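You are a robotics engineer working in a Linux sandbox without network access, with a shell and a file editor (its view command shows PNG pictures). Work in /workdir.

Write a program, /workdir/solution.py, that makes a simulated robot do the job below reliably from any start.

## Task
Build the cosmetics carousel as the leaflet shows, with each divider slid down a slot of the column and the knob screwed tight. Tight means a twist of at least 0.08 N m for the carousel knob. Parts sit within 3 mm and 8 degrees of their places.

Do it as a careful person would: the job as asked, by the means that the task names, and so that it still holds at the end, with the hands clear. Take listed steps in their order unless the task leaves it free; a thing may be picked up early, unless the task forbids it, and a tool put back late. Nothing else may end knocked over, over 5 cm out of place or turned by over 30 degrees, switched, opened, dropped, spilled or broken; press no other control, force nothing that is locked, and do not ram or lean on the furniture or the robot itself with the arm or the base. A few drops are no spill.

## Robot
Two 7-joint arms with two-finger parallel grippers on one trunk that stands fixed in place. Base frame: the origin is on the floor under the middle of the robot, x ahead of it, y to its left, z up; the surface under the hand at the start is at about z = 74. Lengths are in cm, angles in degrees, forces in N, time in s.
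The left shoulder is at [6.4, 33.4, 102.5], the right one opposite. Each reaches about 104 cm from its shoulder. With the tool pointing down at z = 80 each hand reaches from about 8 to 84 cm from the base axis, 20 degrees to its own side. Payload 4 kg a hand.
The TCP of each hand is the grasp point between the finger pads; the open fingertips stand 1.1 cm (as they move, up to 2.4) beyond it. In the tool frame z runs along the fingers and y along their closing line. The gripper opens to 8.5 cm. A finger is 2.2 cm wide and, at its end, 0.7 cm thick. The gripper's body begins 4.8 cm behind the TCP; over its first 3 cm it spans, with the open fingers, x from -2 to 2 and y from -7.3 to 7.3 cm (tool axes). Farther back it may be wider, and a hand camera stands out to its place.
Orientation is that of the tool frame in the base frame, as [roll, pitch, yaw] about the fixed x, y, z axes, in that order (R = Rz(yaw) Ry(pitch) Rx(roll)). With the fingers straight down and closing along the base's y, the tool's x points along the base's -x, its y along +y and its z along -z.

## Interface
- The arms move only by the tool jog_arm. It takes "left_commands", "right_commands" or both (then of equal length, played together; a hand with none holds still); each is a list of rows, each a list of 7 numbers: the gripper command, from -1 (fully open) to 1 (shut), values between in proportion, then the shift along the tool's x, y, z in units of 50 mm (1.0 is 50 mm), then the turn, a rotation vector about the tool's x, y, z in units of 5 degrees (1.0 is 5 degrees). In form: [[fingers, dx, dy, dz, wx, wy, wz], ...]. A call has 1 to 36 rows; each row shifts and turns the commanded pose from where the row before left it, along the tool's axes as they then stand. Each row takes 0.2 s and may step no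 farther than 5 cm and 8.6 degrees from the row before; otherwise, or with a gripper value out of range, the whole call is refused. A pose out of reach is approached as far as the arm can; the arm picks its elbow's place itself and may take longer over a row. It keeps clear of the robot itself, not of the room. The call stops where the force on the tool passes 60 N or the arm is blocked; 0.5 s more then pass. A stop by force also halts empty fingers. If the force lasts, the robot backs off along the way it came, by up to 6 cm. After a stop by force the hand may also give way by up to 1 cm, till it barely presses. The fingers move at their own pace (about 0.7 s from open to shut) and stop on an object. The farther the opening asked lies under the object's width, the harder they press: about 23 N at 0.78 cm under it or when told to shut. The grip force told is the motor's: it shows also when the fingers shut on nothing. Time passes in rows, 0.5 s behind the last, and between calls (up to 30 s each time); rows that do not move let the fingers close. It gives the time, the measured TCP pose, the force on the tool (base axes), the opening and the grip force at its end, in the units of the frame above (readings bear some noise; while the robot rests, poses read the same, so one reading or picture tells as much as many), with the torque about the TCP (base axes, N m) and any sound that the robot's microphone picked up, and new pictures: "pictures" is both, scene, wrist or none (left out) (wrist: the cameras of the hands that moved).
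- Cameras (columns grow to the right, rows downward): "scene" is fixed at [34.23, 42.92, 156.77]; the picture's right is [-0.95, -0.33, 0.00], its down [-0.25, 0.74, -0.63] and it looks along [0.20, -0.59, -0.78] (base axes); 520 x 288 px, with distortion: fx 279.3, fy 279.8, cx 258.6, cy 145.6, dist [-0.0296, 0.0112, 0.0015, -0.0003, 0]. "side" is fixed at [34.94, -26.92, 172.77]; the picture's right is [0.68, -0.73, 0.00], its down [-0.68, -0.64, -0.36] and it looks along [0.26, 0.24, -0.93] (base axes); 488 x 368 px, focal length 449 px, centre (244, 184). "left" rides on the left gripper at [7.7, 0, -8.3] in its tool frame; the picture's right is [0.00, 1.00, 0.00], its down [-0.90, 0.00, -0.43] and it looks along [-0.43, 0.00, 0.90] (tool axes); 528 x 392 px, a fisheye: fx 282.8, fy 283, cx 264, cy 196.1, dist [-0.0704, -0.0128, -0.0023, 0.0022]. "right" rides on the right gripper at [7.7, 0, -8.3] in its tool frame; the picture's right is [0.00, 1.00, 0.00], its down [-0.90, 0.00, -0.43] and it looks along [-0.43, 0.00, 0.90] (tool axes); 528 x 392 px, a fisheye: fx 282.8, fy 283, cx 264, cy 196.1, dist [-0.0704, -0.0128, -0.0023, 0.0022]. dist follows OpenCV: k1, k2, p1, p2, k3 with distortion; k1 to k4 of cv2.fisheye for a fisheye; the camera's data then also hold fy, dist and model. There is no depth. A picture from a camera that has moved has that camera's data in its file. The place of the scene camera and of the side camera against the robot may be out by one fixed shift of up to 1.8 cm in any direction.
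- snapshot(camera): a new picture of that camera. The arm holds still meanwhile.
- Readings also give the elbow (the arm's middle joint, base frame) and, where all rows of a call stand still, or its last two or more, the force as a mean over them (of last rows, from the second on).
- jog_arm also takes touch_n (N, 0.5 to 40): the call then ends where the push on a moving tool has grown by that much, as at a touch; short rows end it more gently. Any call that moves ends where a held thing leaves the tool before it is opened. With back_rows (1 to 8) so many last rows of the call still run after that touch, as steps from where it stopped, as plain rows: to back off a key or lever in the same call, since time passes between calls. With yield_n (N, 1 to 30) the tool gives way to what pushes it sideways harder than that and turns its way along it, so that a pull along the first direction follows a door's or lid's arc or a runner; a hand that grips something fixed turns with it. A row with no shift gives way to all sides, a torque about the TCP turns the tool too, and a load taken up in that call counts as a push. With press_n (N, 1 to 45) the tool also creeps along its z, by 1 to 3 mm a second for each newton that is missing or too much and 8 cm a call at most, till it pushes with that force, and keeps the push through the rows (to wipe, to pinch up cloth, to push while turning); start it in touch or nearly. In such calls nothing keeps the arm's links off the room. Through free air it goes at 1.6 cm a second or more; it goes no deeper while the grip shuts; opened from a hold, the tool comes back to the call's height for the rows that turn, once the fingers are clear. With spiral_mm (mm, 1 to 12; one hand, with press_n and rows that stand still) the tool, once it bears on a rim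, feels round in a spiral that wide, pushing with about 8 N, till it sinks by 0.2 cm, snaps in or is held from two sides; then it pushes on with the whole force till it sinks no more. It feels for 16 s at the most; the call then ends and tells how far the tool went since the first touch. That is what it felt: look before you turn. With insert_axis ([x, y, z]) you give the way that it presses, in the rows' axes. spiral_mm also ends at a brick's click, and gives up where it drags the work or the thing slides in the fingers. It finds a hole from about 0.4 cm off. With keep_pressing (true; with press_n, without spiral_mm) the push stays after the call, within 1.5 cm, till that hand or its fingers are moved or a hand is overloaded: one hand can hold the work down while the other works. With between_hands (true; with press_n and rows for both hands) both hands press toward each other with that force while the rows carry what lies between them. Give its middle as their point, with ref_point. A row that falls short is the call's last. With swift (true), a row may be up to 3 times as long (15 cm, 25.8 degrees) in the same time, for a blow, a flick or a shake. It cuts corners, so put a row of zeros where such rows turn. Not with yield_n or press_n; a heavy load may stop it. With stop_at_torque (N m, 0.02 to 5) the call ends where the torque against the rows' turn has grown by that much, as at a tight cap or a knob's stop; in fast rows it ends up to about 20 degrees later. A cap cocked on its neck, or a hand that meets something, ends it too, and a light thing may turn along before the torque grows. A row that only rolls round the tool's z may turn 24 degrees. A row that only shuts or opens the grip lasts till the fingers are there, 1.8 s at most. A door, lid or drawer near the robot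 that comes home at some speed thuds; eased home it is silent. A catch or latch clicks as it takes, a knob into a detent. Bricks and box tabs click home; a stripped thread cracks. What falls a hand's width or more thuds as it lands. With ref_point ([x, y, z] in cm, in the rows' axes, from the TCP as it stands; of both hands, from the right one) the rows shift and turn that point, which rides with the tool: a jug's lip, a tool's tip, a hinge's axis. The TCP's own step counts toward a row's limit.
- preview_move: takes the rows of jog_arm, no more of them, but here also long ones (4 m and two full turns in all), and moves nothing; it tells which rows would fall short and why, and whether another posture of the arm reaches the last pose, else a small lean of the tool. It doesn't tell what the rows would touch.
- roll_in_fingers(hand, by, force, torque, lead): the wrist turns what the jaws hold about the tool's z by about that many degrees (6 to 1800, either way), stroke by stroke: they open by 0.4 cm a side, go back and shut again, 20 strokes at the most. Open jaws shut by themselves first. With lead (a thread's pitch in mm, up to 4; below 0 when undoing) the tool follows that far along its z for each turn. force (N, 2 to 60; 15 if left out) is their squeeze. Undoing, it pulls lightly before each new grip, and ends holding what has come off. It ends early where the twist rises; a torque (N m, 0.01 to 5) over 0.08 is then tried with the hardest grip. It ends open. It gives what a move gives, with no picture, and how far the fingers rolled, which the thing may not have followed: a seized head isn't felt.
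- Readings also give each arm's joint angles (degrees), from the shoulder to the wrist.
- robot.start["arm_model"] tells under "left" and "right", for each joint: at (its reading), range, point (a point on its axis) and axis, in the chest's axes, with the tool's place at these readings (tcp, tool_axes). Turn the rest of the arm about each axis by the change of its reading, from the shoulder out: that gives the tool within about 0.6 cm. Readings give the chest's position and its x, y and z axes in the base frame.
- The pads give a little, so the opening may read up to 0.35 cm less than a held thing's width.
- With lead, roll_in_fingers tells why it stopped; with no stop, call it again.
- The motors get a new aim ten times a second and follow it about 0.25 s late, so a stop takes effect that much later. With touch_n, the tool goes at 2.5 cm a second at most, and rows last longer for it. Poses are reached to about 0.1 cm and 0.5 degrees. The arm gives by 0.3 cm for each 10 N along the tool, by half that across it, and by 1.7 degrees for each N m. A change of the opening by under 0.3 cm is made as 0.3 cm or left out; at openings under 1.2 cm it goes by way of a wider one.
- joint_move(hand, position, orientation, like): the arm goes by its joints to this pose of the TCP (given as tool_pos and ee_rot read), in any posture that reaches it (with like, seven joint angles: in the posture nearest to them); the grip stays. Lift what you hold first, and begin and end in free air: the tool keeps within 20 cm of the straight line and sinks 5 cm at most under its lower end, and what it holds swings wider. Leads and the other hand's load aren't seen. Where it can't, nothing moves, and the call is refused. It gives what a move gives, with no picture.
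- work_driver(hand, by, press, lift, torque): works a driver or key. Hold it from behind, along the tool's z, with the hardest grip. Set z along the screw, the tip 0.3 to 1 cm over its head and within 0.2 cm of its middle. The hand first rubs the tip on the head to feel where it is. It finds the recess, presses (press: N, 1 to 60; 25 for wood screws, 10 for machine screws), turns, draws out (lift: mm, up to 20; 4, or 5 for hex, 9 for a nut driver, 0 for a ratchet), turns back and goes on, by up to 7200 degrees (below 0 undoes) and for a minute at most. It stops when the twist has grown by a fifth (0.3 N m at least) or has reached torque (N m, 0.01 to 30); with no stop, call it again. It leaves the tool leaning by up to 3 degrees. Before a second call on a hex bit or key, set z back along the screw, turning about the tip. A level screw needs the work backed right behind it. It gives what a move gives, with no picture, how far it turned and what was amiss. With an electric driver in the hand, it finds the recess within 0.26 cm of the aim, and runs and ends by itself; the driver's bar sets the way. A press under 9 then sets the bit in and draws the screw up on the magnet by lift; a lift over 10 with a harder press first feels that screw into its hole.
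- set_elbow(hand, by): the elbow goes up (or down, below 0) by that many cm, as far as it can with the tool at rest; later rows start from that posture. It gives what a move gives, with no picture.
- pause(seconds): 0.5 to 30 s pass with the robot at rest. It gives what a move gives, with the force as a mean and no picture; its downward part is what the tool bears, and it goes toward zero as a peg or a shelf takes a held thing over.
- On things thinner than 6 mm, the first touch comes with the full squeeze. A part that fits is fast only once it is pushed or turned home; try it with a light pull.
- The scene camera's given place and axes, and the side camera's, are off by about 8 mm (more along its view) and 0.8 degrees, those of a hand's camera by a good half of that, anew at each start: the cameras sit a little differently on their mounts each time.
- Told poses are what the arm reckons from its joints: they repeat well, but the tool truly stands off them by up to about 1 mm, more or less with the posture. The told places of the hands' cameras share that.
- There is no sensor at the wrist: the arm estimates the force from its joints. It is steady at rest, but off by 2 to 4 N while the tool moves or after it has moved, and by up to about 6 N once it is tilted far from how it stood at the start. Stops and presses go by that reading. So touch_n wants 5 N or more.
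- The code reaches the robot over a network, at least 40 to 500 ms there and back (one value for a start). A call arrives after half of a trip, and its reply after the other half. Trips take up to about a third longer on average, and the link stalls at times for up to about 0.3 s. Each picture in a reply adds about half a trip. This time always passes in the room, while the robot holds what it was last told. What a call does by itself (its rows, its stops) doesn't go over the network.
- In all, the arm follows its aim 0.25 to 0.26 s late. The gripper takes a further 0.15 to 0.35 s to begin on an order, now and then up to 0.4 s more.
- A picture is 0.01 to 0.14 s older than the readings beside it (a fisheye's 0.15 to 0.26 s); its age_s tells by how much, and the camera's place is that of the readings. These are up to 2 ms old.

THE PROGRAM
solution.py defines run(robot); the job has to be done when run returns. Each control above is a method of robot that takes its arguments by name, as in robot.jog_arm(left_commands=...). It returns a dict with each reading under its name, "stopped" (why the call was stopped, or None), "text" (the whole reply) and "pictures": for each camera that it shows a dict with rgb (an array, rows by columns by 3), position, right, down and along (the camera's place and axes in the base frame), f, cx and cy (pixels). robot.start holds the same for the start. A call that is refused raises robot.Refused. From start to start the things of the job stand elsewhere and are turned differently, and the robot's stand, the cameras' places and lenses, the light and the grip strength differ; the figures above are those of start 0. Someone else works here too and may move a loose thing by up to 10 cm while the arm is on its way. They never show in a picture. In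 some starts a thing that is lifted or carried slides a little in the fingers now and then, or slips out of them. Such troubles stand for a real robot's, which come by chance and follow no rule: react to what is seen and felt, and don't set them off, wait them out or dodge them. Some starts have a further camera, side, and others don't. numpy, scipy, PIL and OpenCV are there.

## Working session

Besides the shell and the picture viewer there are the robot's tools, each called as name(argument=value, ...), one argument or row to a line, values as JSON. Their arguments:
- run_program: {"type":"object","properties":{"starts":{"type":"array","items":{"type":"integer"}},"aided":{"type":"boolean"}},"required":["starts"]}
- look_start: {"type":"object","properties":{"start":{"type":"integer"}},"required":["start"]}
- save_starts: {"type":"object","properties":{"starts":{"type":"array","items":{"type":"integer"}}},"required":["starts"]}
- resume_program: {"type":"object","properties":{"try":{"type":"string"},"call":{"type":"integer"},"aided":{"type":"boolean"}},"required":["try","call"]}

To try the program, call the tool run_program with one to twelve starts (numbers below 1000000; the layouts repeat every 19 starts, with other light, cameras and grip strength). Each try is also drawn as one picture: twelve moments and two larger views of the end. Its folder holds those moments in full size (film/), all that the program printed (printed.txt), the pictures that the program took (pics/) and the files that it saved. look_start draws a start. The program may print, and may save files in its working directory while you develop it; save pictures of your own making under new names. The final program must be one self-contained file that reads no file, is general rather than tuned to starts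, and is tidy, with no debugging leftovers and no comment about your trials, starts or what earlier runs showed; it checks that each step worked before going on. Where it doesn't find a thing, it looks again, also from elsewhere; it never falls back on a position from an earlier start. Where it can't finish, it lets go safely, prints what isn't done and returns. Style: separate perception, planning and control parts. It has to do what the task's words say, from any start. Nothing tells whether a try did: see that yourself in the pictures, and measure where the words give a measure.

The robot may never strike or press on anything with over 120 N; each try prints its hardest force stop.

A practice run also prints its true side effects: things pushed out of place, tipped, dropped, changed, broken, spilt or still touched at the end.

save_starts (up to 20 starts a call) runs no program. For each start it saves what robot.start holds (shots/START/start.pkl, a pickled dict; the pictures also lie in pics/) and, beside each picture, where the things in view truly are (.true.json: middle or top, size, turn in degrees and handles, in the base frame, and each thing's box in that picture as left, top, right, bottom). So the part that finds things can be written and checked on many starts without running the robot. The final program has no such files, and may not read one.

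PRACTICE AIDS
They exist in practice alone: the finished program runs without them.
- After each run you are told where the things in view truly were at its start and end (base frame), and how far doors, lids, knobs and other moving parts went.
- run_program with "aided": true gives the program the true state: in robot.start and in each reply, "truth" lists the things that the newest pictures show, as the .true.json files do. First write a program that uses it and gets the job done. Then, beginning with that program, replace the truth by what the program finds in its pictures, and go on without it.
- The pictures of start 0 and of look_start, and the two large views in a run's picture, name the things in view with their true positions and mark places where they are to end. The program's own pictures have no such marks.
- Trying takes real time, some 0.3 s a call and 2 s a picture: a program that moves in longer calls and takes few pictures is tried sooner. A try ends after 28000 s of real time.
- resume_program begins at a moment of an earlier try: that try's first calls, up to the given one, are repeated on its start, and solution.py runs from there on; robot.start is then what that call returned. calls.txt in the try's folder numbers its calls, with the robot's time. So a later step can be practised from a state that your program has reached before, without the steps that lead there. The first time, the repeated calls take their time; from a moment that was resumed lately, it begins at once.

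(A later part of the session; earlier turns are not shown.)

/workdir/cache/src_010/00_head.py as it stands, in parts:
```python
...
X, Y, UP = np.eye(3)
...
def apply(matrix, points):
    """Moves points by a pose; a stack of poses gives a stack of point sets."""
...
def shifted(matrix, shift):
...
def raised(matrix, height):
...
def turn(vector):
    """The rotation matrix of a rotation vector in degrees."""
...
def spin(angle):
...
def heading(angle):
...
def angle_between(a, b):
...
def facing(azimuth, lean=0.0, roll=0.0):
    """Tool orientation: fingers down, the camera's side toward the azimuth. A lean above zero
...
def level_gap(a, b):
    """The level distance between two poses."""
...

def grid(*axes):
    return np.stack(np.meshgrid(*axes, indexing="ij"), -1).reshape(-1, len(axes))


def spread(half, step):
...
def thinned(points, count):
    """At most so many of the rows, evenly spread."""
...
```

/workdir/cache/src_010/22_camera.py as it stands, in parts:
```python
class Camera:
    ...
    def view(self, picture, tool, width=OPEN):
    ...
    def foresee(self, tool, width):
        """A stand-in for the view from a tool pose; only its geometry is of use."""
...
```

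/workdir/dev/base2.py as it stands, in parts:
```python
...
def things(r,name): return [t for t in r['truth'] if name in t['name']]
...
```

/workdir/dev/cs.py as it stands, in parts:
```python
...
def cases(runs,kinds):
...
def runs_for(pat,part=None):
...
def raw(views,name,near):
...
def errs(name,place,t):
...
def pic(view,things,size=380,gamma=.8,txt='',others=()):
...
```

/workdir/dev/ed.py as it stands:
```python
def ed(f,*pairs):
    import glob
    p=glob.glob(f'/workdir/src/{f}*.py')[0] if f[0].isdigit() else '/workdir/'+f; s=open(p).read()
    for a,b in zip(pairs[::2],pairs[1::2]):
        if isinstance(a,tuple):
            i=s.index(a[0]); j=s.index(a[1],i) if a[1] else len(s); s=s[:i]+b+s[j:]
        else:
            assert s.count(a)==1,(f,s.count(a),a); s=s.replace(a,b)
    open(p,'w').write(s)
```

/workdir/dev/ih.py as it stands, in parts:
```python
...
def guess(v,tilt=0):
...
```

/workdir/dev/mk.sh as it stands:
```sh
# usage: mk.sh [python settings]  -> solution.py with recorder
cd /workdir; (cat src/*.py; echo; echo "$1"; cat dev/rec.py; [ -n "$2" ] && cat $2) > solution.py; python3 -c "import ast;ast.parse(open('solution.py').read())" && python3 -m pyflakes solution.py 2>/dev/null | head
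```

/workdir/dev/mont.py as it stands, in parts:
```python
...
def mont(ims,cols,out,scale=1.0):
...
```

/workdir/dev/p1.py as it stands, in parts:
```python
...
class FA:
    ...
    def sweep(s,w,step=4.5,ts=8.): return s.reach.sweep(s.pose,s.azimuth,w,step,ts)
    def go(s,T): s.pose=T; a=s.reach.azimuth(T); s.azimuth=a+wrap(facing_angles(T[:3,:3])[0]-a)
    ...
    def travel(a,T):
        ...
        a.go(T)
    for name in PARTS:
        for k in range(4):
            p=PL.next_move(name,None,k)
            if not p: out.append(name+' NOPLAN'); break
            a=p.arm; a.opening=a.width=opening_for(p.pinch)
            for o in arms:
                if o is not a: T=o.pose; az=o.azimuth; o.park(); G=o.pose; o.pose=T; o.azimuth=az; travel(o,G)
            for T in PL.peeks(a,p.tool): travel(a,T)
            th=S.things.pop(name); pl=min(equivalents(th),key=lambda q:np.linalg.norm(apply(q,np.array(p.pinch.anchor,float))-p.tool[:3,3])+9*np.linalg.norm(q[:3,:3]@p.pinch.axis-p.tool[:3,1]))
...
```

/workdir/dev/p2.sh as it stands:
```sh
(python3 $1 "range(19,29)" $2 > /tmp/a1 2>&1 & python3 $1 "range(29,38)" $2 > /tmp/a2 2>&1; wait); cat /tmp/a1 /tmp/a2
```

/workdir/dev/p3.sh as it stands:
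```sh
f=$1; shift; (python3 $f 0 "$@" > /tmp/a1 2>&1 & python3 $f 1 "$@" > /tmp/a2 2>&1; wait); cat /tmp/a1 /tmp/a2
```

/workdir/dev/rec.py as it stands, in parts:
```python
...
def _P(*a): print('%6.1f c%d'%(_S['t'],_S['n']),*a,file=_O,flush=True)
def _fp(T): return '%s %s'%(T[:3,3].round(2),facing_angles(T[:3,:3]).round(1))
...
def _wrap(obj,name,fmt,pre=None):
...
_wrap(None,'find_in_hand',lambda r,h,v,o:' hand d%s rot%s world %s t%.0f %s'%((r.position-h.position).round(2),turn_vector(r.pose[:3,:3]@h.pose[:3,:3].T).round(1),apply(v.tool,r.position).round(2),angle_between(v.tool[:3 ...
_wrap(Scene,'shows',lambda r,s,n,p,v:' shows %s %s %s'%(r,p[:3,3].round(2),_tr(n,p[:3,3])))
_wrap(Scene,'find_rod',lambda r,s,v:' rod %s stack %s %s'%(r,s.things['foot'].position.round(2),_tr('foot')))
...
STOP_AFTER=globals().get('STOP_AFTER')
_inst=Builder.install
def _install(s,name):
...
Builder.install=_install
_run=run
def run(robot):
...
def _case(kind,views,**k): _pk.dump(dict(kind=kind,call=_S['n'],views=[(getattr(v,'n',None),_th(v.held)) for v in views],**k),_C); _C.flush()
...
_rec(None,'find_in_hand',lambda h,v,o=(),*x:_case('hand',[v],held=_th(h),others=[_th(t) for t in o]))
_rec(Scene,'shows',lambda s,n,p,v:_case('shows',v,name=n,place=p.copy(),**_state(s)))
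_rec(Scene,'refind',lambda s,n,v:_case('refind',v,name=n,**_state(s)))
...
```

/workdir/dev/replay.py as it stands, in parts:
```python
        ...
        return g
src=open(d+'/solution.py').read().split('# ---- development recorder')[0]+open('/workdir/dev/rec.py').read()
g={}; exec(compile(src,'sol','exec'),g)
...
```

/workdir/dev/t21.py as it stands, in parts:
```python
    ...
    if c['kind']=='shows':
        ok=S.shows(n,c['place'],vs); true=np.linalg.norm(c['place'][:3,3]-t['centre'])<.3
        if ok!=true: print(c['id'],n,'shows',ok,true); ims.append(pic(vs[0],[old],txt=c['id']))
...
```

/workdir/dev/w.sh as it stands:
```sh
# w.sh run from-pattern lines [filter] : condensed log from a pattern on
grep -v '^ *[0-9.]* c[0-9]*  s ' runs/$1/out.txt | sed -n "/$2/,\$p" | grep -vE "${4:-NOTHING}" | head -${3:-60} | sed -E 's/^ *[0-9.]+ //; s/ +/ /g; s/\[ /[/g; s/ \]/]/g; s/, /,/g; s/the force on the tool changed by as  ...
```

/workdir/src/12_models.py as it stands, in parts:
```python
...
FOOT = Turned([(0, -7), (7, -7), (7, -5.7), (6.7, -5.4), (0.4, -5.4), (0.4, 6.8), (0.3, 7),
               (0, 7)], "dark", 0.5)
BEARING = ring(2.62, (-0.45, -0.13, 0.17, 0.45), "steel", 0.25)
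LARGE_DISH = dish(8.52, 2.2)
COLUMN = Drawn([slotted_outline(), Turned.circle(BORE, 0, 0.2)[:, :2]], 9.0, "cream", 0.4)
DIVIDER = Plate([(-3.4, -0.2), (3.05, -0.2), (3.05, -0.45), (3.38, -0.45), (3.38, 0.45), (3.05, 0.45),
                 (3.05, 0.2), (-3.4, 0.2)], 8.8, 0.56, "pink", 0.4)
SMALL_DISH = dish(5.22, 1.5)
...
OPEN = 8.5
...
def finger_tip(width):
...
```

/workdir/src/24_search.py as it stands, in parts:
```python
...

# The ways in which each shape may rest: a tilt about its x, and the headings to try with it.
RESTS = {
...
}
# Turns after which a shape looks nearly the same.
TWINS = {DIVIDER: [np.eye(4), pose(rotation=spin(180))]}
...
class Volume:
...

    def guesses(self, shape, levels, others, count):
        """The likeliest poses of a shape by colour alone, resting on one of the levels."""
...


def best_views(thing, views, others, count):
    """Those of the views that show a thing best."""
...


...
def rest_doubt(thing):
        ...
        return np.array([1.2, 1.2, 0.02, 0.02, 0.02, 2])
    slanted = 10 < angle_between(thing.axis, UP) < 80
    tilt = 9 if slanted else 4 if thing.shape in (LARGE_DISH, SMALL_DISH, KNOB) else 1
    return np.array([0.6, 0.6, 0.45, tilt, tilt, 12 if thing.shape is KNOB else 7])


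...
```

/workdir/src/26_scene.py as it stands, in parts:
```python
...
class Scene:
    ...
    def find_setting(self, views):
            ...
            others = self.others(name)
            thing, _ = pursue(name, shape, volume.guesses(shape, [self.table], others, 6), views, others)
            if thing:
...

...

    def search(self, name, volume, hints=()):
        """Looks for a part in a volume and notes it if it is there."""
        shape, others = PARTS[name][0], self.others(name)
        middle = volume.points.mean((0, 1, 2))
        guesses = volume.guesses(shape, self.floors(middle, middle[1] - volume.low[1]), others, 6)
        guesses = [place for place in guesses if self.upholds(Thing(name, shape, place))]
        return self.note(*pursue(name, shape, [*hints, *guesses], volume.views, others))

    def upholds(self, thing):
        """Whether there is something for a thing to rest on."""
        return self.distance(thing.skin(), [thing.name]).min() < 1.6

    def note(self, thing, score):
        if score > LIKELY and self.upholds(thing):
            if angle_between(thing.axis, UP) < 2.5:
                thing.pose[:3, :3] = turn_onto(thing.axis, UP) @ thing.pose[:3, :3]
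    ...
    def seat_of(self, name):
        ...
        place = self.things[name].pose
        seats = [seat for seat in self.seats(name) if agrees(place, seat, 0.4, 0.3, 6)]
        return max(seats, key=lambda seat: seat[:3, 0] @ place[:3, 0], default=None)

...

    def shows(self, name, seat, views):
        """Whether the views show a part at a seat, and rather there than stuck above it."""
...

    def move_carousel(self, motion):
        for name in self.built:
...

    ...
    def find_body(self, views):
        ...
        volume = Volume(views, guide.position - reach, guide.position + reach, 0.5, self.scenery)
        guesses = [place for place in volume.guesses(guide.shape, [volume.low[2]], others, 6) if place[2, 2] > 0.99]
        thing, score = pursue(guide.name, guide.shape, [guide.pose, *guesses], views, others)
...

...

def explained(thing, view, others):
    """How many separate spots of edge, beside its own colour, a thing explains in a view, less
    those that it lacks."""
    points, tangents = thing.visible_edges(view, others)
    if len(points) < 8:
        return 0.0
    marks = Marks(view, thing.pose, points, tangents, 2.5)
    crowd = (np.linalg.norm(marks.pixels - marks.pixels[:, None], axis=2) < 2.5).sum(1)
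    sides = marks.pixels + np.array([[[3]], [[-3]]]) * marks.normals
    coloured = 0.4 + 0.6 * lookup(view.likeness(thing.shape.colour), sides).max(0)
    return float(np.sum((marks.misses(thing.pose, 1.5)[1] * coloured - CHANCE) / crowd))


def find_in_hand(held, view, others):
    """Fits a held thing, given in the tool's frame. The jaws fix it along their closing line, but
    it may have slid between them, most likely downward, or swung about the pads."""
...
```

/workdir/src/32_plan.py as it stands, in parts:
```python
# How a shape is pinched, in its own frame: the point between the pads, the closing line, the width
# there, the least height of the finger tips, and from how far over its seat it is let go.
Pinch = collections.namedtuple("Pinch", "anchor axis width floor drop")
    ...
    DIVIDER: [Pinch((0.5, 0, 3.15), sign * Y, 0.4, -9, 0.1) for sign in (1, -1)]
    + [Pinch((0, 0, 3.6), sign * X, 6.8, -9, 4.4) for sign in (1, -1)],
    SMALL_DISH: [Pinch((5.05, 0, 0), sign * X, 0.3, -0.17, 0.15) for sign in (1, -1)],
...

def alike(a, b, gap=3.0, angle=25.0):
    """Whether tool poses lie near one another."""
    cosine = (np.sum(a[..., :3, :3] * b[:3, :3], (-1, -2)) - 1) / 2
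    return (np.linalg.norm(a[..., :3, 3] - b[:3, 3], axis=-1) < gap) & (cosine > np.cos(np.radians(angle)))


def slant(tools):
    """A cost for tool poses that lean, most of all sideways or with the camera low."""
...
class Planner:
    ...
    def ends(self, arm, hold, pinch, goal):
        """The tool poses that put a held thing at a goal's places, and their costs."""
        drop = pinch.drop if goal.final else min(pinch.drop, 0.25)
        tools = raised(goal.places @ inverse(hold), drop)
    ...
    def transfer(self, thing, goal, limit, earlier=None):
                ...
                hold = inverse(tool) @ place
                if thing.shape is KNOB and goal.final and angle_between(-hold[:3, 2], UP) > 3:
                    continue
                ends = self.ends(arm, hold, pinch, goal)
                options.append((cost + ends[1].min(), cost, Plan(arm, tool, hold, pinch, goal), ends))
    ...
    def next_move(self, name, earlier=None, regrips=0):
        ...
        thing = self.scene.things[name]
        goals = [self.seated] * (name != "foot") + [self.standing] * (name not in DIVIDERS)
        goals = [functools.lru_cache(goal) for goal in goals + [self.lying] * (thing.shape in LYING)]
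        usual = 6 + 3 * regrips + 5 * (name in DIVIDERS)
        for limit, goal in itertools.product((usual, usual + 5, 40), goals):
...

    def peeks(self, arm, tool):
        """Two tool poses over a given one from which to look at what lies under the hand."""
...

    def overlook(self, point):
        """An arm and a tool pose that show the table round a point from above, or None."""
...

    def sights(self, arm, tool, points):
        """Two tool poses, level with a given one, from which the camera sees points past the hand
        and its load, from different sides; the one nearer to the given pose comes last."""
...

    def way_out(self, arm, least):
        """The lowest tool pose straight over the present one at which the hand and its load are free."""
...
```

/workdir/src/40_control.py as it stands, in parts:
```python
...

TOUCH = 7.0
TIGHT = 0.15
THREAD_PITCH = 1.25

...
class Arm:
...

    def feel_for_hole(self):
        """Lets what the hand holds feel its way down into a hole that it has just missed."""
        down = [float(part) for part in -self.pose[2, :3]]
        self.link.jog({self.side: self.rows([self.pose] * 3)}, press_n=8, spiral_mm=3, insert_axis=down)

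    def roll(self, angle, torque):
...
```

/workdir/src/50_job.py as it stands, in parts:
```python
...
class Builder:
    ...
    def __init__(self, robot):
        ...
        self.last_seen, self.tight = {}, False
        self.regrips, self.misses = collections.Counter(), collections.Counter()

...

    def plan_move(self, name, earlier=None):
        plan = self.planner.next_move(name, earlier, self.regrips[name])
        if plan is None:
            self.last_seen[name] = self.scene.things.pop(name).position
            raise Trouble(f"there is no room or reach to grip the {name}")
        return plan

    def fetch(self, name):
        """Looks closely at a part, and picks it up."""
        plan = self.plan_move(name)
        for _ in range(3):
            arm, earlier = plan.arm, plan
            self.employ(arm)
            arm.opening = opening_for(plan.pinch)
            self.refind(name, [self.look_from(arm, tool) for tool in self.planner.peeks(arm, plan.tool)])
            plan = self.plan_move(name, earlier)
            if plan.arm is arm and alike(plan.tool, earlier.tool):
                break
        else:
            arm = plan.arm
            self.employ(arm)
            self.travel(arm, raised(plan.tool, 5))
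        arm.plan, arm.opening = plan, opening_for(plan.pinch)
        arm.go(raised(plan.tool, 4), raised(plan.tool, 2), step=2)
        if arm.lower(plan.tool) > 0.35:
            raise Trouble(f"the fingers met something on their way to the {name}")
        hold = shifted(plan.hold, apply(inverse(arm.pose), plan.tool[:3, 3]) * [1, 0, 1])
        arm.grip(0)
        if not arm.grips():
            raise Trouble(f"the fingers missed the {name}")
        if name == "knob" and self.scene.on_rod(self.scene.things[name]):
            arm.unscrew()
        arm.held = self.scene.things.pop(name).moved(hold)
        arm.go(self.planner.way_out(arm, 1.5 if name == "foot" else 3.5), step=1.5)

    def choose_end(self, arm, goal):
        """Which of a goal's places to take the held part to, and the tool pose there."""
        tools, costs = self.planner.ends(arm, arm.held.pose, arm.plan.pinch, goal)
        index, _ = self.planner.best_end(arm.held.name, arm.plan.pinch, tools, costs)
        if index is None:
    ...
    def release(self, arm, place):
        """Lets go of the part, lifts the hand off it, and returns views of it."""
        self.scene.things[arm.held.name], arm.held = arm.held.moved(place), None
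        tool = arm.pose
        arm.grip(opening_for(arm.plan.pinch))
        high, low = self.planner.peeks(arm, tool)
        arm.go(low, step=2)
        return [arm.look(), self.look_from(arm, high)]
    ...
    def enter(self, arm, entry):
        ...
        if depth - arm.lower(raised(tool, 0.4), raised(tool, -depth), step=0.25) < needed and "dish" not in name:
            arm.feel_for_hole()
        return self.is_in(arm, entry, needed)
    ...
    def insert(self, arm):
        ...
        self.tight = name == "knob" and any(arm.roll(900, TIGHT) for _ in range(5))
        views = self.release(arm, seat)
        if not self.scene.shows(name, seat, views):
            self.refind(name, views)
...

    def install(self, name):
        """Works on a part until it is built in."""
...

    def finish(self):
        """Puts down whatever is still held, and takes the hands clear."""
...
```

```bash
cd /workdir; python3 dev/t24.py "[dict(width=2,bal=.5),dict(width=2.5,bal=.5),dict(width=2,bal=.7)]" | cut -c1-230
cp -r src cache/src_013
python3 - <<'E'
import sys; sys.path.insert(0,'dev')
from ed import ed
ed('24',('# The ways in which each shape may rest','# Turns after which'),'''Rest = collections.namedtuple("Rest", "tilt headings pitch", defaults=([0], 0))
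# The ways in which each shape usually rests: pitched about y, tilted about x, and in any of the headings.
RESTS = {
    **dict.fromkeys((FOOT, BEARING, WASHER, LARGE_DISH, SMALL_DISH), [Rest(0)]),
    COLUMN: [Rest(0, range(0, 90, 15)), Rest(90, range(0, 180, 15))]
    + [Rest(tilt, range(0, 360, 20)) for tilt in (25, 45, 65)],
    DIVIDER: [Rest(0, range(0, 180, 15)), Rest(90, range(0, 180, 15))],
    KNOB: [Rest(0), Rest(180), Rest(73, range(0, 360, 30)), Rest(90, range(15, 360, 30))],
    BOARD: [Rest(0, range(-24, 25, 4))],
    LEAFLET: [Rest(90, range(-24, 25, 4))],
}
# Further ways in which it may rest after a fall.
TUMBLES = {
    **dict.fromkeys((BEARING, WASHER), [Rest(tilt, range(0, 360, 30)) for tilt in (20, 45, 70, 90)]),
    **dict.fromkeys((LARGE_DISH, SMALL_DISH), [Rest(180)] + [Rest(tilt, range(0, 360, 30)) for tilt in (12, 25, 40)]),
    FOOT: [Rest(tilt, range(0, 360, 20)) for tilt in (12, 62)],
    COLUMN: [Rest(tilt, range(0, 360, 20)) for tilt in (12, 78)],
    DIVIDER: [Rest(tilt, range(0, 360, 15), pitch) for tilt in (0, 20, 40, 60, 77) for pitch in (0, 45, 90, 135)],
    KNOB: [Rest(tilt, range(0, 360, 30)) for tilt in (25, 50, 120, 150)],
}
''',
('    def guesses(self','def best_views'),'''    def guesses(self, shape, rests, levels, others):
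        """The likeliest poses of a shape by colour alone, in one of the rests on one of the levels."""
        coloured, shown = self.tally(shape.colour, [o for o in others if o.shape.colour == shape.colour])
        share = np.ascontiguousarray((self.free * coloured / (shown + 1.0)).transpose(2, 0, 1))
        top, found = self.points[0, 0, -1, 2], []
        for rest, level in itertools.product(rests, levels):
            for angle in rest.headings:
                rotation = spin(angle) @ turn(rest.tilt * X) @ turn(rest.pitch * Y)
                skin, outer = shape.skin @ rotation.T, halo(shape, 1.6) @ rotation.T
                lift = (level - skin[:, 2].min()) * UP
                inner, outer = (thinned(p[(p[:, 2] < top) & (p[:, 2] >= level)], 120)
                                for p in (skin + lift, outer[outer[:, 2] < skin[:, 2].max()] + lift))
                score = self.match(share, inner) - (1.2 if shape.radius < 15 else 0.6) * self.match(share, outer)
                peaks = np.argwhere((score == ndimage.maximum_filter(score, 5)) & (score > 0.3 * score.max()))
                found += [(score[i, j], rest, pose(self.points[i, j, 0] * [1, 1, 0] + lift, rotation))
                          for i, j in peaks if score[i, j] > 0.03]
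        found.sort(key=lambda guess: -guess[0])
        kept = []
        for score, rest, place in found:
            if score < 0.4 * found[0][0] or len(kept) == 30:
                break
            same = [p for r, p in kept if r is rest]
            near = [p for p in same if np.linalg.norm(p[:3, 3] - place[:3, 3]) < 2.5]
            if len(same) < 6 and len(near) < 3 and not any(alike(p, place, 2.5, 22) for p in near):
                kept.append((rest, place))
        return [place for _, place in kept]


''',
'    slanted = 10 < angle_between(thing.axis, UP) < 80\n','    slanted = np.abs(thing.pose[2, :3]).max() < 0.985\n')
ed('32',('def alike(a, b','def slant('),'')
ed('00','def grid(*axes):','''def alike(a, b, gap=3.0, angle=25.0):
    """Whether poses lie near one another."""
    cosine = (np.sum(a[..., :3, :3] * b[:3, :3], (-1, -2)) - 1) / 2
    return (np.linalg.norm(a[..., :3, 3] - b[:3, 3], axis=-1) < gap) & (cosine > np.cos(np.radians(angle)))


def grid(*axes):''')
ed('26','volume.guesses(shape, [self.table], others, 6)','volume.guesses(shape, RESTS[shape], [self.table], others)',
('    def search(self','    def upholds'),'''    def search(self, name, volume, hints=()):
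        """Looks for a part in a volume, first in its usual rests, and notes it if it is there."""
        shape, others = PARTS[name][0], self.others(name)
        middle = volume.points.mean((0, 1, 2))
        floors, best = self.floors(middle, middle[1] - volume.low[1]), (None, 0.0)
        for rests, levels in ((RESTS[shape], floors), (RESTS[shape] + TUMBLES[shape], floors + [self.table + 2.4])):
            guesses = [place for place in volume.guesses(shape, rests, levels, others)
                       if self.upholds(Thing(name, shape, place))]
            found = pursue(name, shape, [*hints, *guesses], volume.views, others)
            best, hints = found if found[1] > 1.1 * best[1] else best, ()
            if best[1] > SURE:
                break
        return self.note(*best)

''',
'agrees(place, seat, 0.4, 0.3, 6)','agrees(place, seat, 0.4, 0.45, 6)',
('    def shows(self','    def move_carousel'),'''    def shows(self, name, seat, height, views):
        """Whether the views show a part at its seat, and not stuck on its way from a height over it."""
        doubt, supports = [0.05, 0.05, 0.01, 0.1, 0.1, 1.5], []
        for rise in [0, *np.arange(0.6, height + 0.15, 0.6)]:
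            thing, support = fit(Thing(name, PARTS[name][0], raised(seat, rise)), views, doubt, self.others(name), 6)
            supports.append(support if level_gap(thing.pose, seat) < 0.45 else 0.0)
        return supports[0] > max(LIKELY, max(supports) - 0.03)

''',
'guesses = [place for place in volume.guesses(guide.shape, [volume.low[2]], others, 6) if place[2, 2] > 0.99]',
'guesses = volume.guesses(guide.shape, RESTS[guide.shape][:1], [volume.low[2]], others)',
('def explained(','def find_in_hand'),'''def explained(thing, view, others):
    """How many separate spots of edge, beside its own colour, a thing explains in a view, less
    those that it lacks. Spots count the more, the rarer their direction is."""
    points, tangents = thing.visible_edges(view, others)
    if len(points) < 8:
        return 0.0
    marks = Marks(view, thing.pose, points, tangents, 2.5)
    spots = 1 / (np.linalg.norm(marks.pixels - marks.pixels[:, None], axis=2) < 2.5).sum(1)
    weights = spots / np.sqrt((marks.normals @ marks.normals.T) ** 8 @ spots)
    sides = marks.pixels + np.array([[[3]], [[-3]]]) * marks.normals
    coloured = 0.4 + 0.6 * lookup(view.likeness(thing.shape.colour), sides).max(0)
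    return spots.sum() * np.average(marks.misses(thing.pose, 2.0)[1] * coloured - CHANCE, weights=weights)


''')
E
cat > dev/t25.py <<'E'
# replay searches
from cs import *
import sv
ims=[]; cl=Cloth.__new__(Cloth)
for c in cases(runs_for(sys.argv[2],sys.argv[1]),['search']):
    if c['call']<20 or (len(sys.argv)>3 and not eval(sys.argv[3])): continue
    S=c['scene']; n=c['name']; vs=c['views']; t0=time.time()
    r=S.search(n,Volume(vs,c['low'],c['high']+.01,c['cell'],S.scenery))
    if r is None: print(c['id'],n,'NONE'); continue
    t=raw(vs,n,r.position)
    if t is None: continue
    e=errs(n,r.pose,t)
    if e[0]>.4 or e[1]>5 or 5<t['tilt']%180: print(c['id'],n,'!!' if e[0]>.4 or e[1]>5 else '','%.2f %.0f'%e,t['centre'],t['tilt'],'%.0fs'%(time.time()-t0))
    if e[0]>.4 or e[1]>5: ims.append(pic(best_views(r,vs,[],1)[0],[r],txt=c['id']))
if ims: mont(ims[:12],4,f'v/h{sys.argv[1]}.png')
E
time sh dev/p3.sh dev/t25.py 013_start29,013_start43,011_start29
```

```text
{'width': 2, 'bal': 0.5} 1 10 foo[0.07 0.05 0.33] bea[0.11 0.13 1.59] lar[0.09 0.06 0.36] col[0.2  0.13 1.77] div[0.2  0.19 1.82] sma[0.09 0.06 0.48] was[0.12 0.17 3.55] kno[0.07 0.05 1.18] 
{'width': 2.5, 'bal': 0.5} 1 11 foo[0.07 0.05 0.33] bea[0.11 0.13 1.59] lar[0.09 0.06 0.35] col[0.2  0.13 1.77] div[0.2  0.19 1.84] sma[0.09 0.06 0.47] was[0.12 0.17 3.56] kno[0.06 0.05 1.18] 
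{'width': 2, 'bal': 0.7} 1 11 foo[0.07 0.05 0.33] bea[0.11 0.13 1.59] lar[0.09 0.06 0.36] col[0.2  0.13 1.77] div[0.21 0.19 1.84] sma[0.09 0.06 0.47] was[0.12 0.17 3.55] kno[0.07 0.05 1.18] 
11_29/87 column  0.10 0 [78.3, 9.5, 78.6] 39 3s
11_29/130 column NONE
11_29/211 divider 2  0.07 0 [46.6, -15.2, 75.0] 95 6s
11_29/236 divider 2  0.08 0 [47.1, -15.8, 75.1] 97 6s
11_29/242 divider 2  0.08 1 [47.1, -15.8, 75.1] 97 5s
11_29/252 divider 2  0.17 4 [47.3, -19.8, 75.1] 98 1s
11_29/256 divider 2  0.05 1 [47.3, -19.8, 75.1] 98 5s
11_29/273 divider 2 NONE
11_29/414 washer !! 34.67 49 [39.1, 0.0, 86.5] 0 1s
11_29/436 washer !! 14.51 0 [39.1, 0.0, 86.5] 0 2s
11_29/442 washer !! 43.86 65 [39.1, 0.0, 86.5] 0 1s
13_43/245 knob  0.12 1 [40.5, -33.5, 75.4] 90 0s
13_43/258 knob  0.17 1 [40.6, -24.0, 75.4] 90 0s
13_43/262 knob  0.07 0 [40.6, -24.0, 75.4] 90 0s
13_43/297 knob  0.12 1 [44.8, -19.8, 75.3] 70 1s
13_43/301 knob  0.13 3 [44.8, -19.8, 75.3] 70 2s
13_43/305 knob  0.04 0 [44.8, -19.8, 75.3] 70 1s
13_29/203 divider 4  0.06 1 [61.1, -32.1, 78.3] 90 6s
13_29/211 divider 4  0.06 0 [61.1, -32.1, 78.3] 90 5s
13_29/215 divider 4  0.12 1 [61.1, -32.1, 78.3] 90 3s
13_29/239 divider 4  0.39 0 [30.1, 8.1, 74.3] 90 6s
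13_29/249 divider 4  0.07 1 [30.1, 8.1, 74.3] 90 7s
13_29/257 divider 4  0.17 0 [30.1, 8.1, 74.3] 90 1s
13_29/265 divider 4  0.10 1 [30.1, 8.1, 74.3] 90 2s
13_29/273 divider 4  0.10 1 [30.1, 8.1, 74.3] 90 7s
13_29/281 divider 4  0.10 1 [30.1, 8.1, 74.3] 90 7s
real	1m18.834s
user	2m4.735s
sys	0m1.117s
```

```bash
cd /workdir; python3 - <<'E'
import sys; sys.path.insert(0,'dev')
from ed import ed
ed('32',
'''# there, the least height of the finger tips, and from how far over its seat it is let go.''',
'''# there, the least height of the finger tips, and from how far over its seat it is let go (None for a
# pinch that can't seat it).''',
'''    + [Pinch((0, 0, 3.6), sign * X, 6.8, -9, 4.4) for sign in (1, -1)],''',
'''    + [Pinch((0, 0, z), sign * X, 6.8, -9, drop) for sign in (1, -1) for z, drop in ((3.6, 4.4), (1, None))],''',
'drop = pinch.drop if goal.final else min(pinch.drop, 0.25)','drop = pinch.drop if goal.final else 0.15',
'''                if thing.shape is KNOB and goal.final and angle_between(-hold[:3, 2], UP) > 3:
                    continue
''','''                askew = thing.shape is KNOB and angle_between(-hold[:3, 2], UP) > 3
                if goal.final and (askew or pinch.drop is None):
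                    continue
''',
('        goals = [self.seated] *','        usual = 6'),'''        rests = [self.standing, self.lying][:1 + (thing.shape in LYING)][::-1 if name in DIVIDERS else 1]
        goals = [functools.lru_cache(goal) for goal in [self.seated] * (name != "foot") + rests]
''',
('    def peeks(self','    def overlook'),'''    def drag(self, thing):
        """For a part that can't be gripped where it lies: an arm, the tool pose at which its shut
        fingers bear on the part, and the level shift that takes the part into the open. Or None."""
        skin, ignore = thing.skin(), [thing.name]
        around = thing.position + grid(spread(9, 1.5), spread(9, 1.5), [0.3, 2, 4, 7])
        shifts = [length * heading(angle) for length in (4, 8) for angle in range(0, 360, 30)]
        shifts = [shift for shift in shifts if all(
            self.scene.distance(skin + share * shift + 0.3 * UP, ignore).min() > -0.1 for share in (0.3, 0.6, 1))]
        spots = thing.position + grid(*[spread(1, 1) * 0.3 * thing.shape.radius] * 2, [0])
        tools = []
        for spot in spots[np.argsort(np.linalg.norm(spots - thing.position, axis=1))]:
            under = skin[np.linalg.norm((skin - spot)[:, :2], axis=1) < 0.9, 2]
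            for azimuth, lean in grid(range(-90, 91, 45), (0, 25)) if len(under) else ():
                rotation = facing(azimuth, lean)
                tools.append(pose([*spot[:2], under.max()] - finger_tip(0) * rotation[:, 2], rotation))
        for shift in sorted(shifts, key=lambda shift: np.mean(self.scene.distance(around + shift, ignore) < 0.2)):
            for tool, arm in itertools.product(tools, self.arms):
                way = np.array([raised(tool, 4), tool, shifted(tool, shift / 2), shifted(tool, shift)])
                if self.effort(arm, way, 4).max() < 6 and all(self.room(t, 0, ignore=ignore) > 0.1 for t in way):
                    return arm, tool, shift
        return None

    def vantages(self, arm, tool, points):
        """Yields tool poses, level with a given one, from which the camera sees points past the hand
        and its load, the best first, each with its line of sight."""
        view = arm.camera.foresee(tool, arm.width if arm.held else arm.opening).holding(arm.held)
        shifts = grid(spread(15, 1.5), spread(15, 1.5), [0])
        seeming = (points - shifts[:, None]).reshape(-1, 3)
        seen = view.in_frame(view.project(seeming), 30) & ~view.behind_hand(seeming, 0.3)
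        rays = points.mean(0) - shifts - view.eye
        tools = shifted(np.tile(tool, (len(shifts), 1, 1)), shifts)
        costs = (30 * (1 - seen.reshape(len(shifts), -1).mean(1)) + np.linalg.norm(rays, axis=1)
                 + 0.5 * np.linalg.norm(shifts, axis=1) + arm.reach.strain(tools))
        for index in np.argsort(costs)[:200]:
            if costs[index] < np.inf and self.room(tools[index], max(arm.width, arm.opening), arm.held) > 0.5:
                yield tools[index], rays[index]

    def peeks(self, arm, tool, thing):
        """Two tool poses from which to look at a thing under the hand: one from the side, and one
        close over a given pose."""
        low = raised(tool, 5)
        sight = thing.position - arm.camera.foresee(low, OPEN).eye
        for high, ray in self.vantages(arm, raised(tool, 9), thinned(thing.skin(), 24)):
            if angle_between(ray, sight) > 16:
                return high, low
        return raised(tool, 8), low

    def sights(self, arm, tool, points):
        """Two vantages, level with a tool pose, that show points from different sides; the better
        one comes last."""
        vantages = self.vantages(arm, tool, points)
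        best, sight = next(vantages, (tool, UP))
        return [*itertools.islice((other for other, ray in vantages if angle_between(ray, sight) > 22), 1), best]

''',
('    def sights(self, arm, tool, points):\n        """Two tool poses, level','    def way_out'),'')
ed('40','''    def feel_for_hole(self):
        """Lets what the hand holds feel its way down into a hole that it has just missed."""
        down = [float(part) for part in -self.pose[2, :3]]
        self.link.jog({self.side: self.rows([self.pose] * 3)}, press_n=8, spiral_mm=3, insert_axis=down)
''','''    def press_down(self, poses, **options):
        down = [float(part) for part in -self.pose[2, :3]]
        self.link.jog({self.side: self.rows(poses)}, press_n=PRESS, insert_axis=down, **options)

    def feel_for_hole(self, width_mm):
        """Lets what the hand holds feel its way down into a hole that it has just missed."""
        self.press_down([self.pose] * 3, spiral_mm=width_mm)

    def drag(self, shift):
        """Slides what lies under the finger tips along the table."""
        self.press_down([self.pose] * 3 + self.sweep([shifted(self.pose, shift)], 0.6))
''','TOUCH = 7.0\n','TOUCH = 7.0\nPRESS = 8.0\n')
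ed('50',
'self.regrips, self.misses = collections.Counter(), collections.Counter()','self.regrips, self.misses, self.stuck, self.troubles = (collections.Counter() for _ in range(4))',
('    def plan_move(self','        arm.plan, arm.opening = plan'),'''    def plan_move(self, name, earlier=None):
        plan = self.planner.next_move(name, earlier, self.regrips[name])
        if plan is None:
            self.dislodge(name)
            raise Trouble(f"there is no room or reach to grip the {name}")
        return plan

    def dislodge(self, name):
        """Looks anew at a part that can't be gripped; from the second time on, drags it away first."""
        self.stuck[name] += 1
        way = self.stuck[name] > 1 and self.planner.drag(self.scene.things[name])
        if way:
            arm, tool, shift = way
            self.employ(arm)
            arm.opening = 0.3
            self.travel(arm, raised(tool, 4))
            arm.lower(raised(tool, -0.8), step=0.4)
            arm.drag(shift)
            arm.move(raised(arm.pose, 5), step=2)
        self.last_seen[name] = self.scene.things.pop(name).position
        self.hunt(name)

    def fetch(self, name):
        """Looks closely at a part, and picks it up."""
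        plan = self.plan_move(name)
        for _ in range(3):
            arm, earlier = plan.arm, plan
            self.employ(arm)
            arm.opening = opening_for(plan.pinch)
            peeks = self.planner.peeks(arm, plan.tool, self.scene.things[name])
            self.refind(name, [self.look_from(arm, tool) for tool in peeks])
            plan = self.plan_move(name, earlier)
            if plan.arm is arm and alike(plan.tool, earlier.tool):
                break
        else:
            arm = plan.arm
            self.employ(arm)
            self.travel(arm, raised(plan.tool, 5))
''',
'''        self.scene.things[arm.held.name], arm.held = arm.held.moved(place), None
        tool = arm.pose
        arm.grip(opening_for(arm.plan.pinch))
        high, low = self.planner.peeks(arm, tool)
''','''        thing, arm.held = arm.held.moved(place), None
        self.scene.things[thing.name] = thing
        arm.grip(opening_for(arm.plan.pinch))
        high, low = self.planner.peeks(arm, arm.pose, thing)
''',
'arm.feel_for_hole()','arm.feel_for_hole(5 if self.misses[name] else 3)',
'''        views = self.release(arm, seat)
        if not self.scene.shows(name, seat, views):''','''        height = 0.7 if name == "knob" else apply(arm.pose, arm.held.position)[2] - seat[2, 3]
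        views = self.release(arm, seat)
        if not self.scene.shows(name, seat, height, views):''',
('    def install(self','    def finish'),'''    def missing(self):
        return [name for name in PARTS if name not in self.scene.built]

    def next_part(self):
        """The next part in the leaflet's order; among the dividers, one that isn't stuck."""
        first = self.missing()[0]
        return min((name for name in self.missing() if PARTS[name] == PARTS[first]), key=self.stuck.__getitem__)

    def build(self):
        """Works on the parts until all are built in."""
        while self.missing():
            name = self.next_part()
            try:
                self.advance(name)
            except Trouble as trouble:
                self.troubles[name] += 1
                with contextlib.suppress(Trouble):
                    self.regain(trouble)
                if self.troubles[name] > PATIENCE:
                    raise
            if self.regrips[name] > PATIENCE:
                raise Trouble(f"no grip was found that seats the {name}")

''',
'''        for name in PARTS:
            builder.install(name)
    except Trouble as trouble:
        missing = [name for name in PARTS if name not in builder.scene.built]
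        print(f"Not done: {', '.join(missing)} ({trouble}).")''','''        builder.build()
    except Trouble as trouble:
        print(f"Not done: {', '.join(builder.missing())} ({trouble}).")''')
ed('dev/rec.py',
"lambda r,s,n,p,v:' shows","lambda r,s,n,p,h,v:' shows",
"lambda s,n,p,v:_case('shows',v,name=n,place=p.copy(),","lambda s,n,p,h,v:_case('shows',v,name=n,place=p.copy(),height=h,",
('_inst=Builder.install','_run=run'),'''_adv=Builder.advance
def _advance(s,name):
    if STOP_AFTER in s.scene.built: raise _Stop
    if name!=_S.get('name'): _S['name']=name; _P('=====',name,'real',round(_tm.time()-_S['t0']))
    _adv(s,name)
Builder.advance=_advance
_wrap(Planner,'drag',lambda r,s,t:'DRAG %s'%(r and (r[0].side,_fp(r[1]),r[2]),))
''')
ed('dev/p1.py','PL.peeks(a,p.tool)','PL.peeks(a,p.tool,S.things[name])')
ed('dev/t21.py',"S.shows(n,c['place'],vs)","S.shows(n,c['place'],c.get('height',.3),vs)")
E
sh dev/p2.sh dev/p1.py | cut -c1-150
```

```text
0 2 colL -159/55>-90/-35 knoR 45/0>60/0
1 4 beaL 1/0>-15/0@45,21 colL -2/0>0/0 knoR 0/0>45/0
2 2 colL -19/12>0/12 knoR 0/0>45/0
3 3 colL -15/0>-90/0 knoR 0/12>75/12@42,23 knoR 62/0>45/0
4 2 colL -34/0>0/0 knoR 30/0>60/0
5 3 colL 35/12>-90/12 knoL -120/55>45/-35@41,-23 knoL -57/0>-45/0
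6 2 colL -20/0>0/0 knoR 0/0>45/0
7 3 colL -32/-36>-135/55@41,-23 colL -45/0>-90/0 knoR 60/-12>15/-12@40,-23 knoR 15/0>45/0
8 2 colL -40/0>0/0 knoR 0/0>45/0
9 3 colL -27/0>-90/0 knoL -90/63>60/-27@50,-23 knoR -120/-45>105/45@52,22 knoL -15/0>-45/0
10 3 colL 0/24>-135/63@41,-21 colL -45/0>-90/0 knoR 60/0>45/0
11 3 colL 27/0>0/0 knoR 30/24>75/24@46,23 knoL -9/0>-45/0
12 2 colL -31/0>0/0 knoR 30/0>45/0
13 3 colL -53/12>-90/12 knoR 0/24>90/7@41,24 knoL 90/-45>-135/45@41,-23 knoL -60/0>-45/0
14 3 colL -17/24>0/24 knoR 75/-36>120/54@52,23 knoL 120/-45>-120/45@52,-22 knoR 11/0>45/0
15 3 colL 32/0>-90/0 knoR 60/-25>15/-25@40,-23 knoR 16/0>45/0
16 2 colL 53/0>0/0 knoR 0/24>60/24@51,23 knoL -17/0>-45/0
17 3 colL 42/24>-90/24 knoR 0/0>45/0
18 3 colL -29/12>0/12 knoR 75/0>45/0
```

```bash
cd /workdir; python3 - <<'E'
import sys; sys.path.insert(0,'dev')
from ed import ed
ed('50','            arm.opening = 0.3\n','            arm.grip(0.3)\n')
E
cat > dev/drops.py <<'E'
def _noroll(*a): _P('READY TO ROLL'); print('ready to roll'); raise _Stop
Arm.roll=_noroll
_go=Arm.go; _D={'n':collections.Counter(),'go':0,'rng':None}
def _dgo(a,*w,step=4.5):
    if _D['rng'] is None: _D['rng']=np.random.default_rng(int(a.camera.first_shot[0]['rgb'].sum()))
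    _D['go']=_D['go']+1 if a.held else 0
    if a.held and _D['go']==2 and _D['n'][a.held.name]<DROPS.get(a.held.name.split()[0],0):
        _D['n'][a.held.name]+=1; rows=a.rows_through(w,step); k=int(_D['rng'].integers(0,min(12,len(rows)-2)))
        a.opening=min(a.width+1.5,OPEN)
        for r in rows[k:]: r[0]=1-2*a.opening/OPEN
        _P('INJECT DROP',a.held.name,k); a.link.jog({a.side:rows[:k+5]}); raise Trouble('dropped on purpose')
    return _go(a,*w,step=step)
Arm.go=_dgo
_bld=Builder.build
def _build(s):
    while True:
        try: return _bld(s)
        except Trouble as t:
            n=s.next_part(); _P('GAVE UP',n,t)
            if any(a.held for a in s.arms) or n in('foot','column','knob'): raise
            s.scene.things[n]=Thing(n,PARTS[n][0],pose([0,200,0])); s.scene.built.append(n)
Builder.build=_build
E
sh dev/mk.sh "PATIENCE=6;DROPS=dict(bearing=1,column=1,divider=1,small=1,washer=1,knob=1,large=1)" dev/drops.py
```

```text
(no output)
```

run_program(
  starts=[39,40],
  aided=true,
)

```text
start 39: the program ran to its end; ended at 1208 s after 630 calls; force stops 0; side effects: cs knob is still touched; picture: runs/014_start39/film.png
truly, at the start (base frame, cm): thrust bearing middle [69.5, 39.5, 75.9], turned 90.0 degrees; large carousel dish middle [65.5, 25.5, 76.0], turned 90.0 degrees; slotted column middle [62.5, 37.0, 79.4], turned -2.0 degrees; pink divider middle [59.6, -10.0, 79.3], turned -180.0 degrees; pink divider middle [59.6, -16.0, 79.3], turned -180.0 degrees; pink divider middle [59.6, -22.0, 79.3], turned -180.0 degrees; pink divider middle [59.6, -28.0, 79.3], turned -180.0 degrees; small carousel dish middle [72.5, -12.5, 75.6], turned 90.0 degrees; carousel washer middle [71.5, -22.5, 75.9], turned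 90.0 degrees; carousel knob middle [48.0, -36.9, 75.5], turned 111.0 degrees; carousel foot middle [64.0, 5.0, 81.9], turned 90.0 degrees; carousel parts board middle [66.5, 5.0, 75.3], turned -90.0 degrees
truly, at the end (base frame, cm): thrust bearing middle [44.0, 0.0, 76.0], turned 149.0 degrees; large carousel dish middle [44.0, 0.0, 77.6], turned 74.0 degrees; slotted column middle [44.1, 0.0, 81.4], turned -37.0 degrees; pink divider middle [69.2, 0.8, 78.3], turned -142.0 degrees; pink divider middle [47.3, -2.9, 81.3], turned -45.0 degrees; pink divider middle [41.0, -3.6, 80.1], turned -138.0 degrees; pink divider middle [40.5, 2.5, 81.3], turned 147.0 degrees; small carousel dish middle [44.1, 0.0, 86.6], turned 132.0 degrees; carousel washer middle [44.1, 0.1, 86.5], turned 114.0 degrees; carousel knob middle [44.1, 0.0, 89.0], turned 150.0 degrees; carousel foot middle [44.1, 0.0, 81.0], turned 79.0 degrees; carousel parts board middle [66.5, 5.0, 75.3], turned -90.0 degrees; blue t-shirt middle [63.3, -55.5, 77.2], its own corners (two of the hem, then the upper outer ends) [[55.4, -56.0, 74.1], [62.6, -55.2, 74.1], [68.3, -65.4, 74.1], [57.8, -47.9, 74.1]], the middle of its top edge [71.7, -57.8, 74.5], 21% lying open
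ready to roll

start 40: the program ran to its end; ended at 1068 s after 628 calls; force stops 0; side effects: cs knob is still touched; cs race was dropped, not set down; cs column was dropped, not set down; cs plate was dropped, not set down; picture: runs/014_start40/film.png
truly, at the start (base frame, cm): thrust bearing middle [69.5, 34.5, 75.9], turned 90.0 degrees; large carousel dish middle [65.5, 20.5, 76.0], turned 90.0 degrees; slotted column middle [77.4, 28.0, 79.4], turned 161.0 degrees; pink divider middle [59.6, -15.0, 79.3], turned -180.0 degrees; pink divider middle [59.6, -21.0, 79.3], turned -180.0 degrees; pink divider middle [59.6, -27.0, 79.3], turned -180.0 degrees; pink divider middle [59.6, -33.0, 79.3], turned -180.0 degrees; small carousel dish middle [72.5, -17.5, 75.6], turned 90.0 degrees; carousel washer middle [71.5, -27.5, 75.9], turned 90.0 degrees; carousel knob middle [55.9, -42.9, 75.5], turned 175.0 degrees; carousel foot middle [64.0, 0.0, 81.9], turned 90.0 degrees; carousel parts board middle [66.5, 0.0, 75.3], turned -90.0 degrees
truly, at the end (base frame, cm): thrust bearing middle [44.0, 0.0, 76.0], turned -132.0 degrees; large carousel dish middle [44.1, 0.1, 77.6], turned 81.0 degrees; slotted column middle [44.1, 0.0, 81.4], turned 0.0 degrees; pink divider middle [44.0, -4.4, 81.3], turned -89.0 degrees; pink divider middle [39.6, 0.1, 81.3], turned 180.0 degrees; pink divider middle [55.1, -13.9, 76.1], turned 167.0 degrees; pink divider middle [44.1, 4.3, 81.3], turned 90.0 degrees; small carousel dish middle [44.1, 0.0, 86.6], turned 121.0 degrees; carousel washer middle [68.0, -25.8, 76.2], turned -166.0 degrees; carousel knob middle [44.0, 0.0, 89.0], turned -141.0 degrees; carousel foot middle [44.0, 0.0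, 81.0], turned 83.0 degrees; carousel parts board middle [66.5, 0.0, 75.3], turned -90.0 degrees
ready to roll
```

```bash
cd /workdir; for r in runs/014_*; do echo $r; grep -E 'TROUBLE|CRASH|END|REFUSED|INJECT|GAVE|DRAG|=====' $r/out.txt | grep -v purpose | sed -E 's/^ *[0-9.]+ //; s/TROUBLE (the|there is) //; s/ +/ /g' | cut -c1-110 | paste -sd'|' | sed 's/|c[0-9]* =====/\n/g'; done
```

```text
runs/014_start39
c11 ===== foot real 108
 bearing real 242|c38 bearing slipped out of the fingers|c55 INJECT DROP bearing 2
 large dish real 452|c119 INJECT DROP large dish 2
 column real 552|c158 INJECT DROP column 11
 divider 1 real 656|c199 INJECT DROP divider 1 8|c214 no room or reach to grip the divider 1
 divider 2 real 733|c224 INJECT DROP divider 2 5|c239 no room or reach to grip the divider 2
 divider 3 real 805|c249 INJECT DROP divider 3 3
 divider 4 real 921|c289 INJECT DROP divider 4 8
 divider 1 real 1044|c322 DRAG ('left', '[39.67 -4.24 83.81] [45. 25. -0.]', array([-0., -8., 0.]))|c336 no room or reach to grip the divider 1
 divider 2 real 1181|c344 DRAG ('left', '[53.87 -4. 80.36] [-45. -0. 0.]', array([3.46, 2. , 0. ]))|c359 no room or reach to grip the divider 2
 divider 1 real 1317|c361 DRAG ('left', '[40.54 -4.42 83.08] [45. 25. -0.]', array([-0., -8., 0.]))|c373 no room or reach to grip the divider 1
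 divider 2 real 1402|c375 DRAG ('left', '[55.26 -4.91 77.9 ] [-90. -0. 0.]', array([6.93, 4. , 0. ]))|c389 no room or reach to grip the divider 2
 divider 1 real 1474|c391 DRAG ('left', '[40.07 -4.37 83.25] [45. 25. -0.]', array([-0., -8., 0.]))|c402 no room or reach to grip the divider 1
 divider 2 real 1551|c413 divider 2 slipped out of the fingers|c422 DRAG ('left', '[47.39 -2.68 88.21] [-90. -0. 0.]', array([8., 0., 0.]))|c434 no room or reach to grip the divider 2
 divider 1 real 1681|c436 DRAG ('left', '[40.07 -4.27 83.34] [45. 25. -0.]', array([-0., -8., 0.]))|c447 no room or reach to grip the divider 1
 divider 2 real 1752|c449 DRAG None|c455 no room or reach to grip the divider 2|c457 GAVE UP divider 1 there is no room or reach to grip the divider 2|c457 DRAG None|c463 no room or reach to grip the divider 2|c465 GAVE UP divider 2 there is no room or reach to grip the divider 2
 small dish real 1806|c475 INJECT DROP small dish 8|c494 no room or reach to grip the small dish
 washer real 2011|c526 washer slipped out of the fingers|c543 INJECT DROP washer 6
 knob real 2277|c583 INJECT DROP knob 7|c630 END real 2537
runs/014_start40
c11 ===== foot real 101
 bearing real 223|c38 INJECT DROP bearing 10
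 large dish real 340|c77 fingers missed the large dish|c92 INJECT DROP large dish 2
 column real 451|c131 INJECT DROP column 6
 divider 1 real 570|c172 INJECT DROP divider 1 8
 divider 2 real 685|c215 INJECT DROP divider 2 8|c230 no room or reach to grip the divider 2
 divider 3 real 758|c248 INJECT DROP divider 3 3
 divider 4 real 946|c308 INJECT DROP divider 4 2|c326 fingers missed the divider 4|c336 fingers missed the divider 4|c349 no room or reach to grip the divider 4
 divider 2 real 1095|c364 fingers missed the divider 2|c376 fingers missed the divider 2|c388 fingers missed the divider 2|c400 fingers missed the divider 2|c412 fingers missed the divider 2|c415 GAVE UP divider 2 the fingers missed the divider 2
 divider 4 real 1371
 small dish real 1504|c449 INJECT DROP small dish 1
 washer real 1634|c488 INJECT DROP washer 4|c503 no room or reach to grip the washer|c505 DRAG None|c533 no room or reach to grip the washer|c535 DRAG ('left', '[78.94 35.39 79.59] [ 0. 25. 0.]', array([4., 0., 0.]))|c546 no room or reach to grip the washer|c548 DRAG None|c554 no room or reach to grip the washer|c556 DRAG None|c560 no room or reach to grip the washer|c562 DRAG None|c568 no room or reach to grip the washer|c570 GAVE UP washer there is no room or reach to grip the washer
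 knob real 1918|c580 INJECT DROP knob 2|c606 knob didn't go in|c617 knob didn't go in|c628 END real 2159
```

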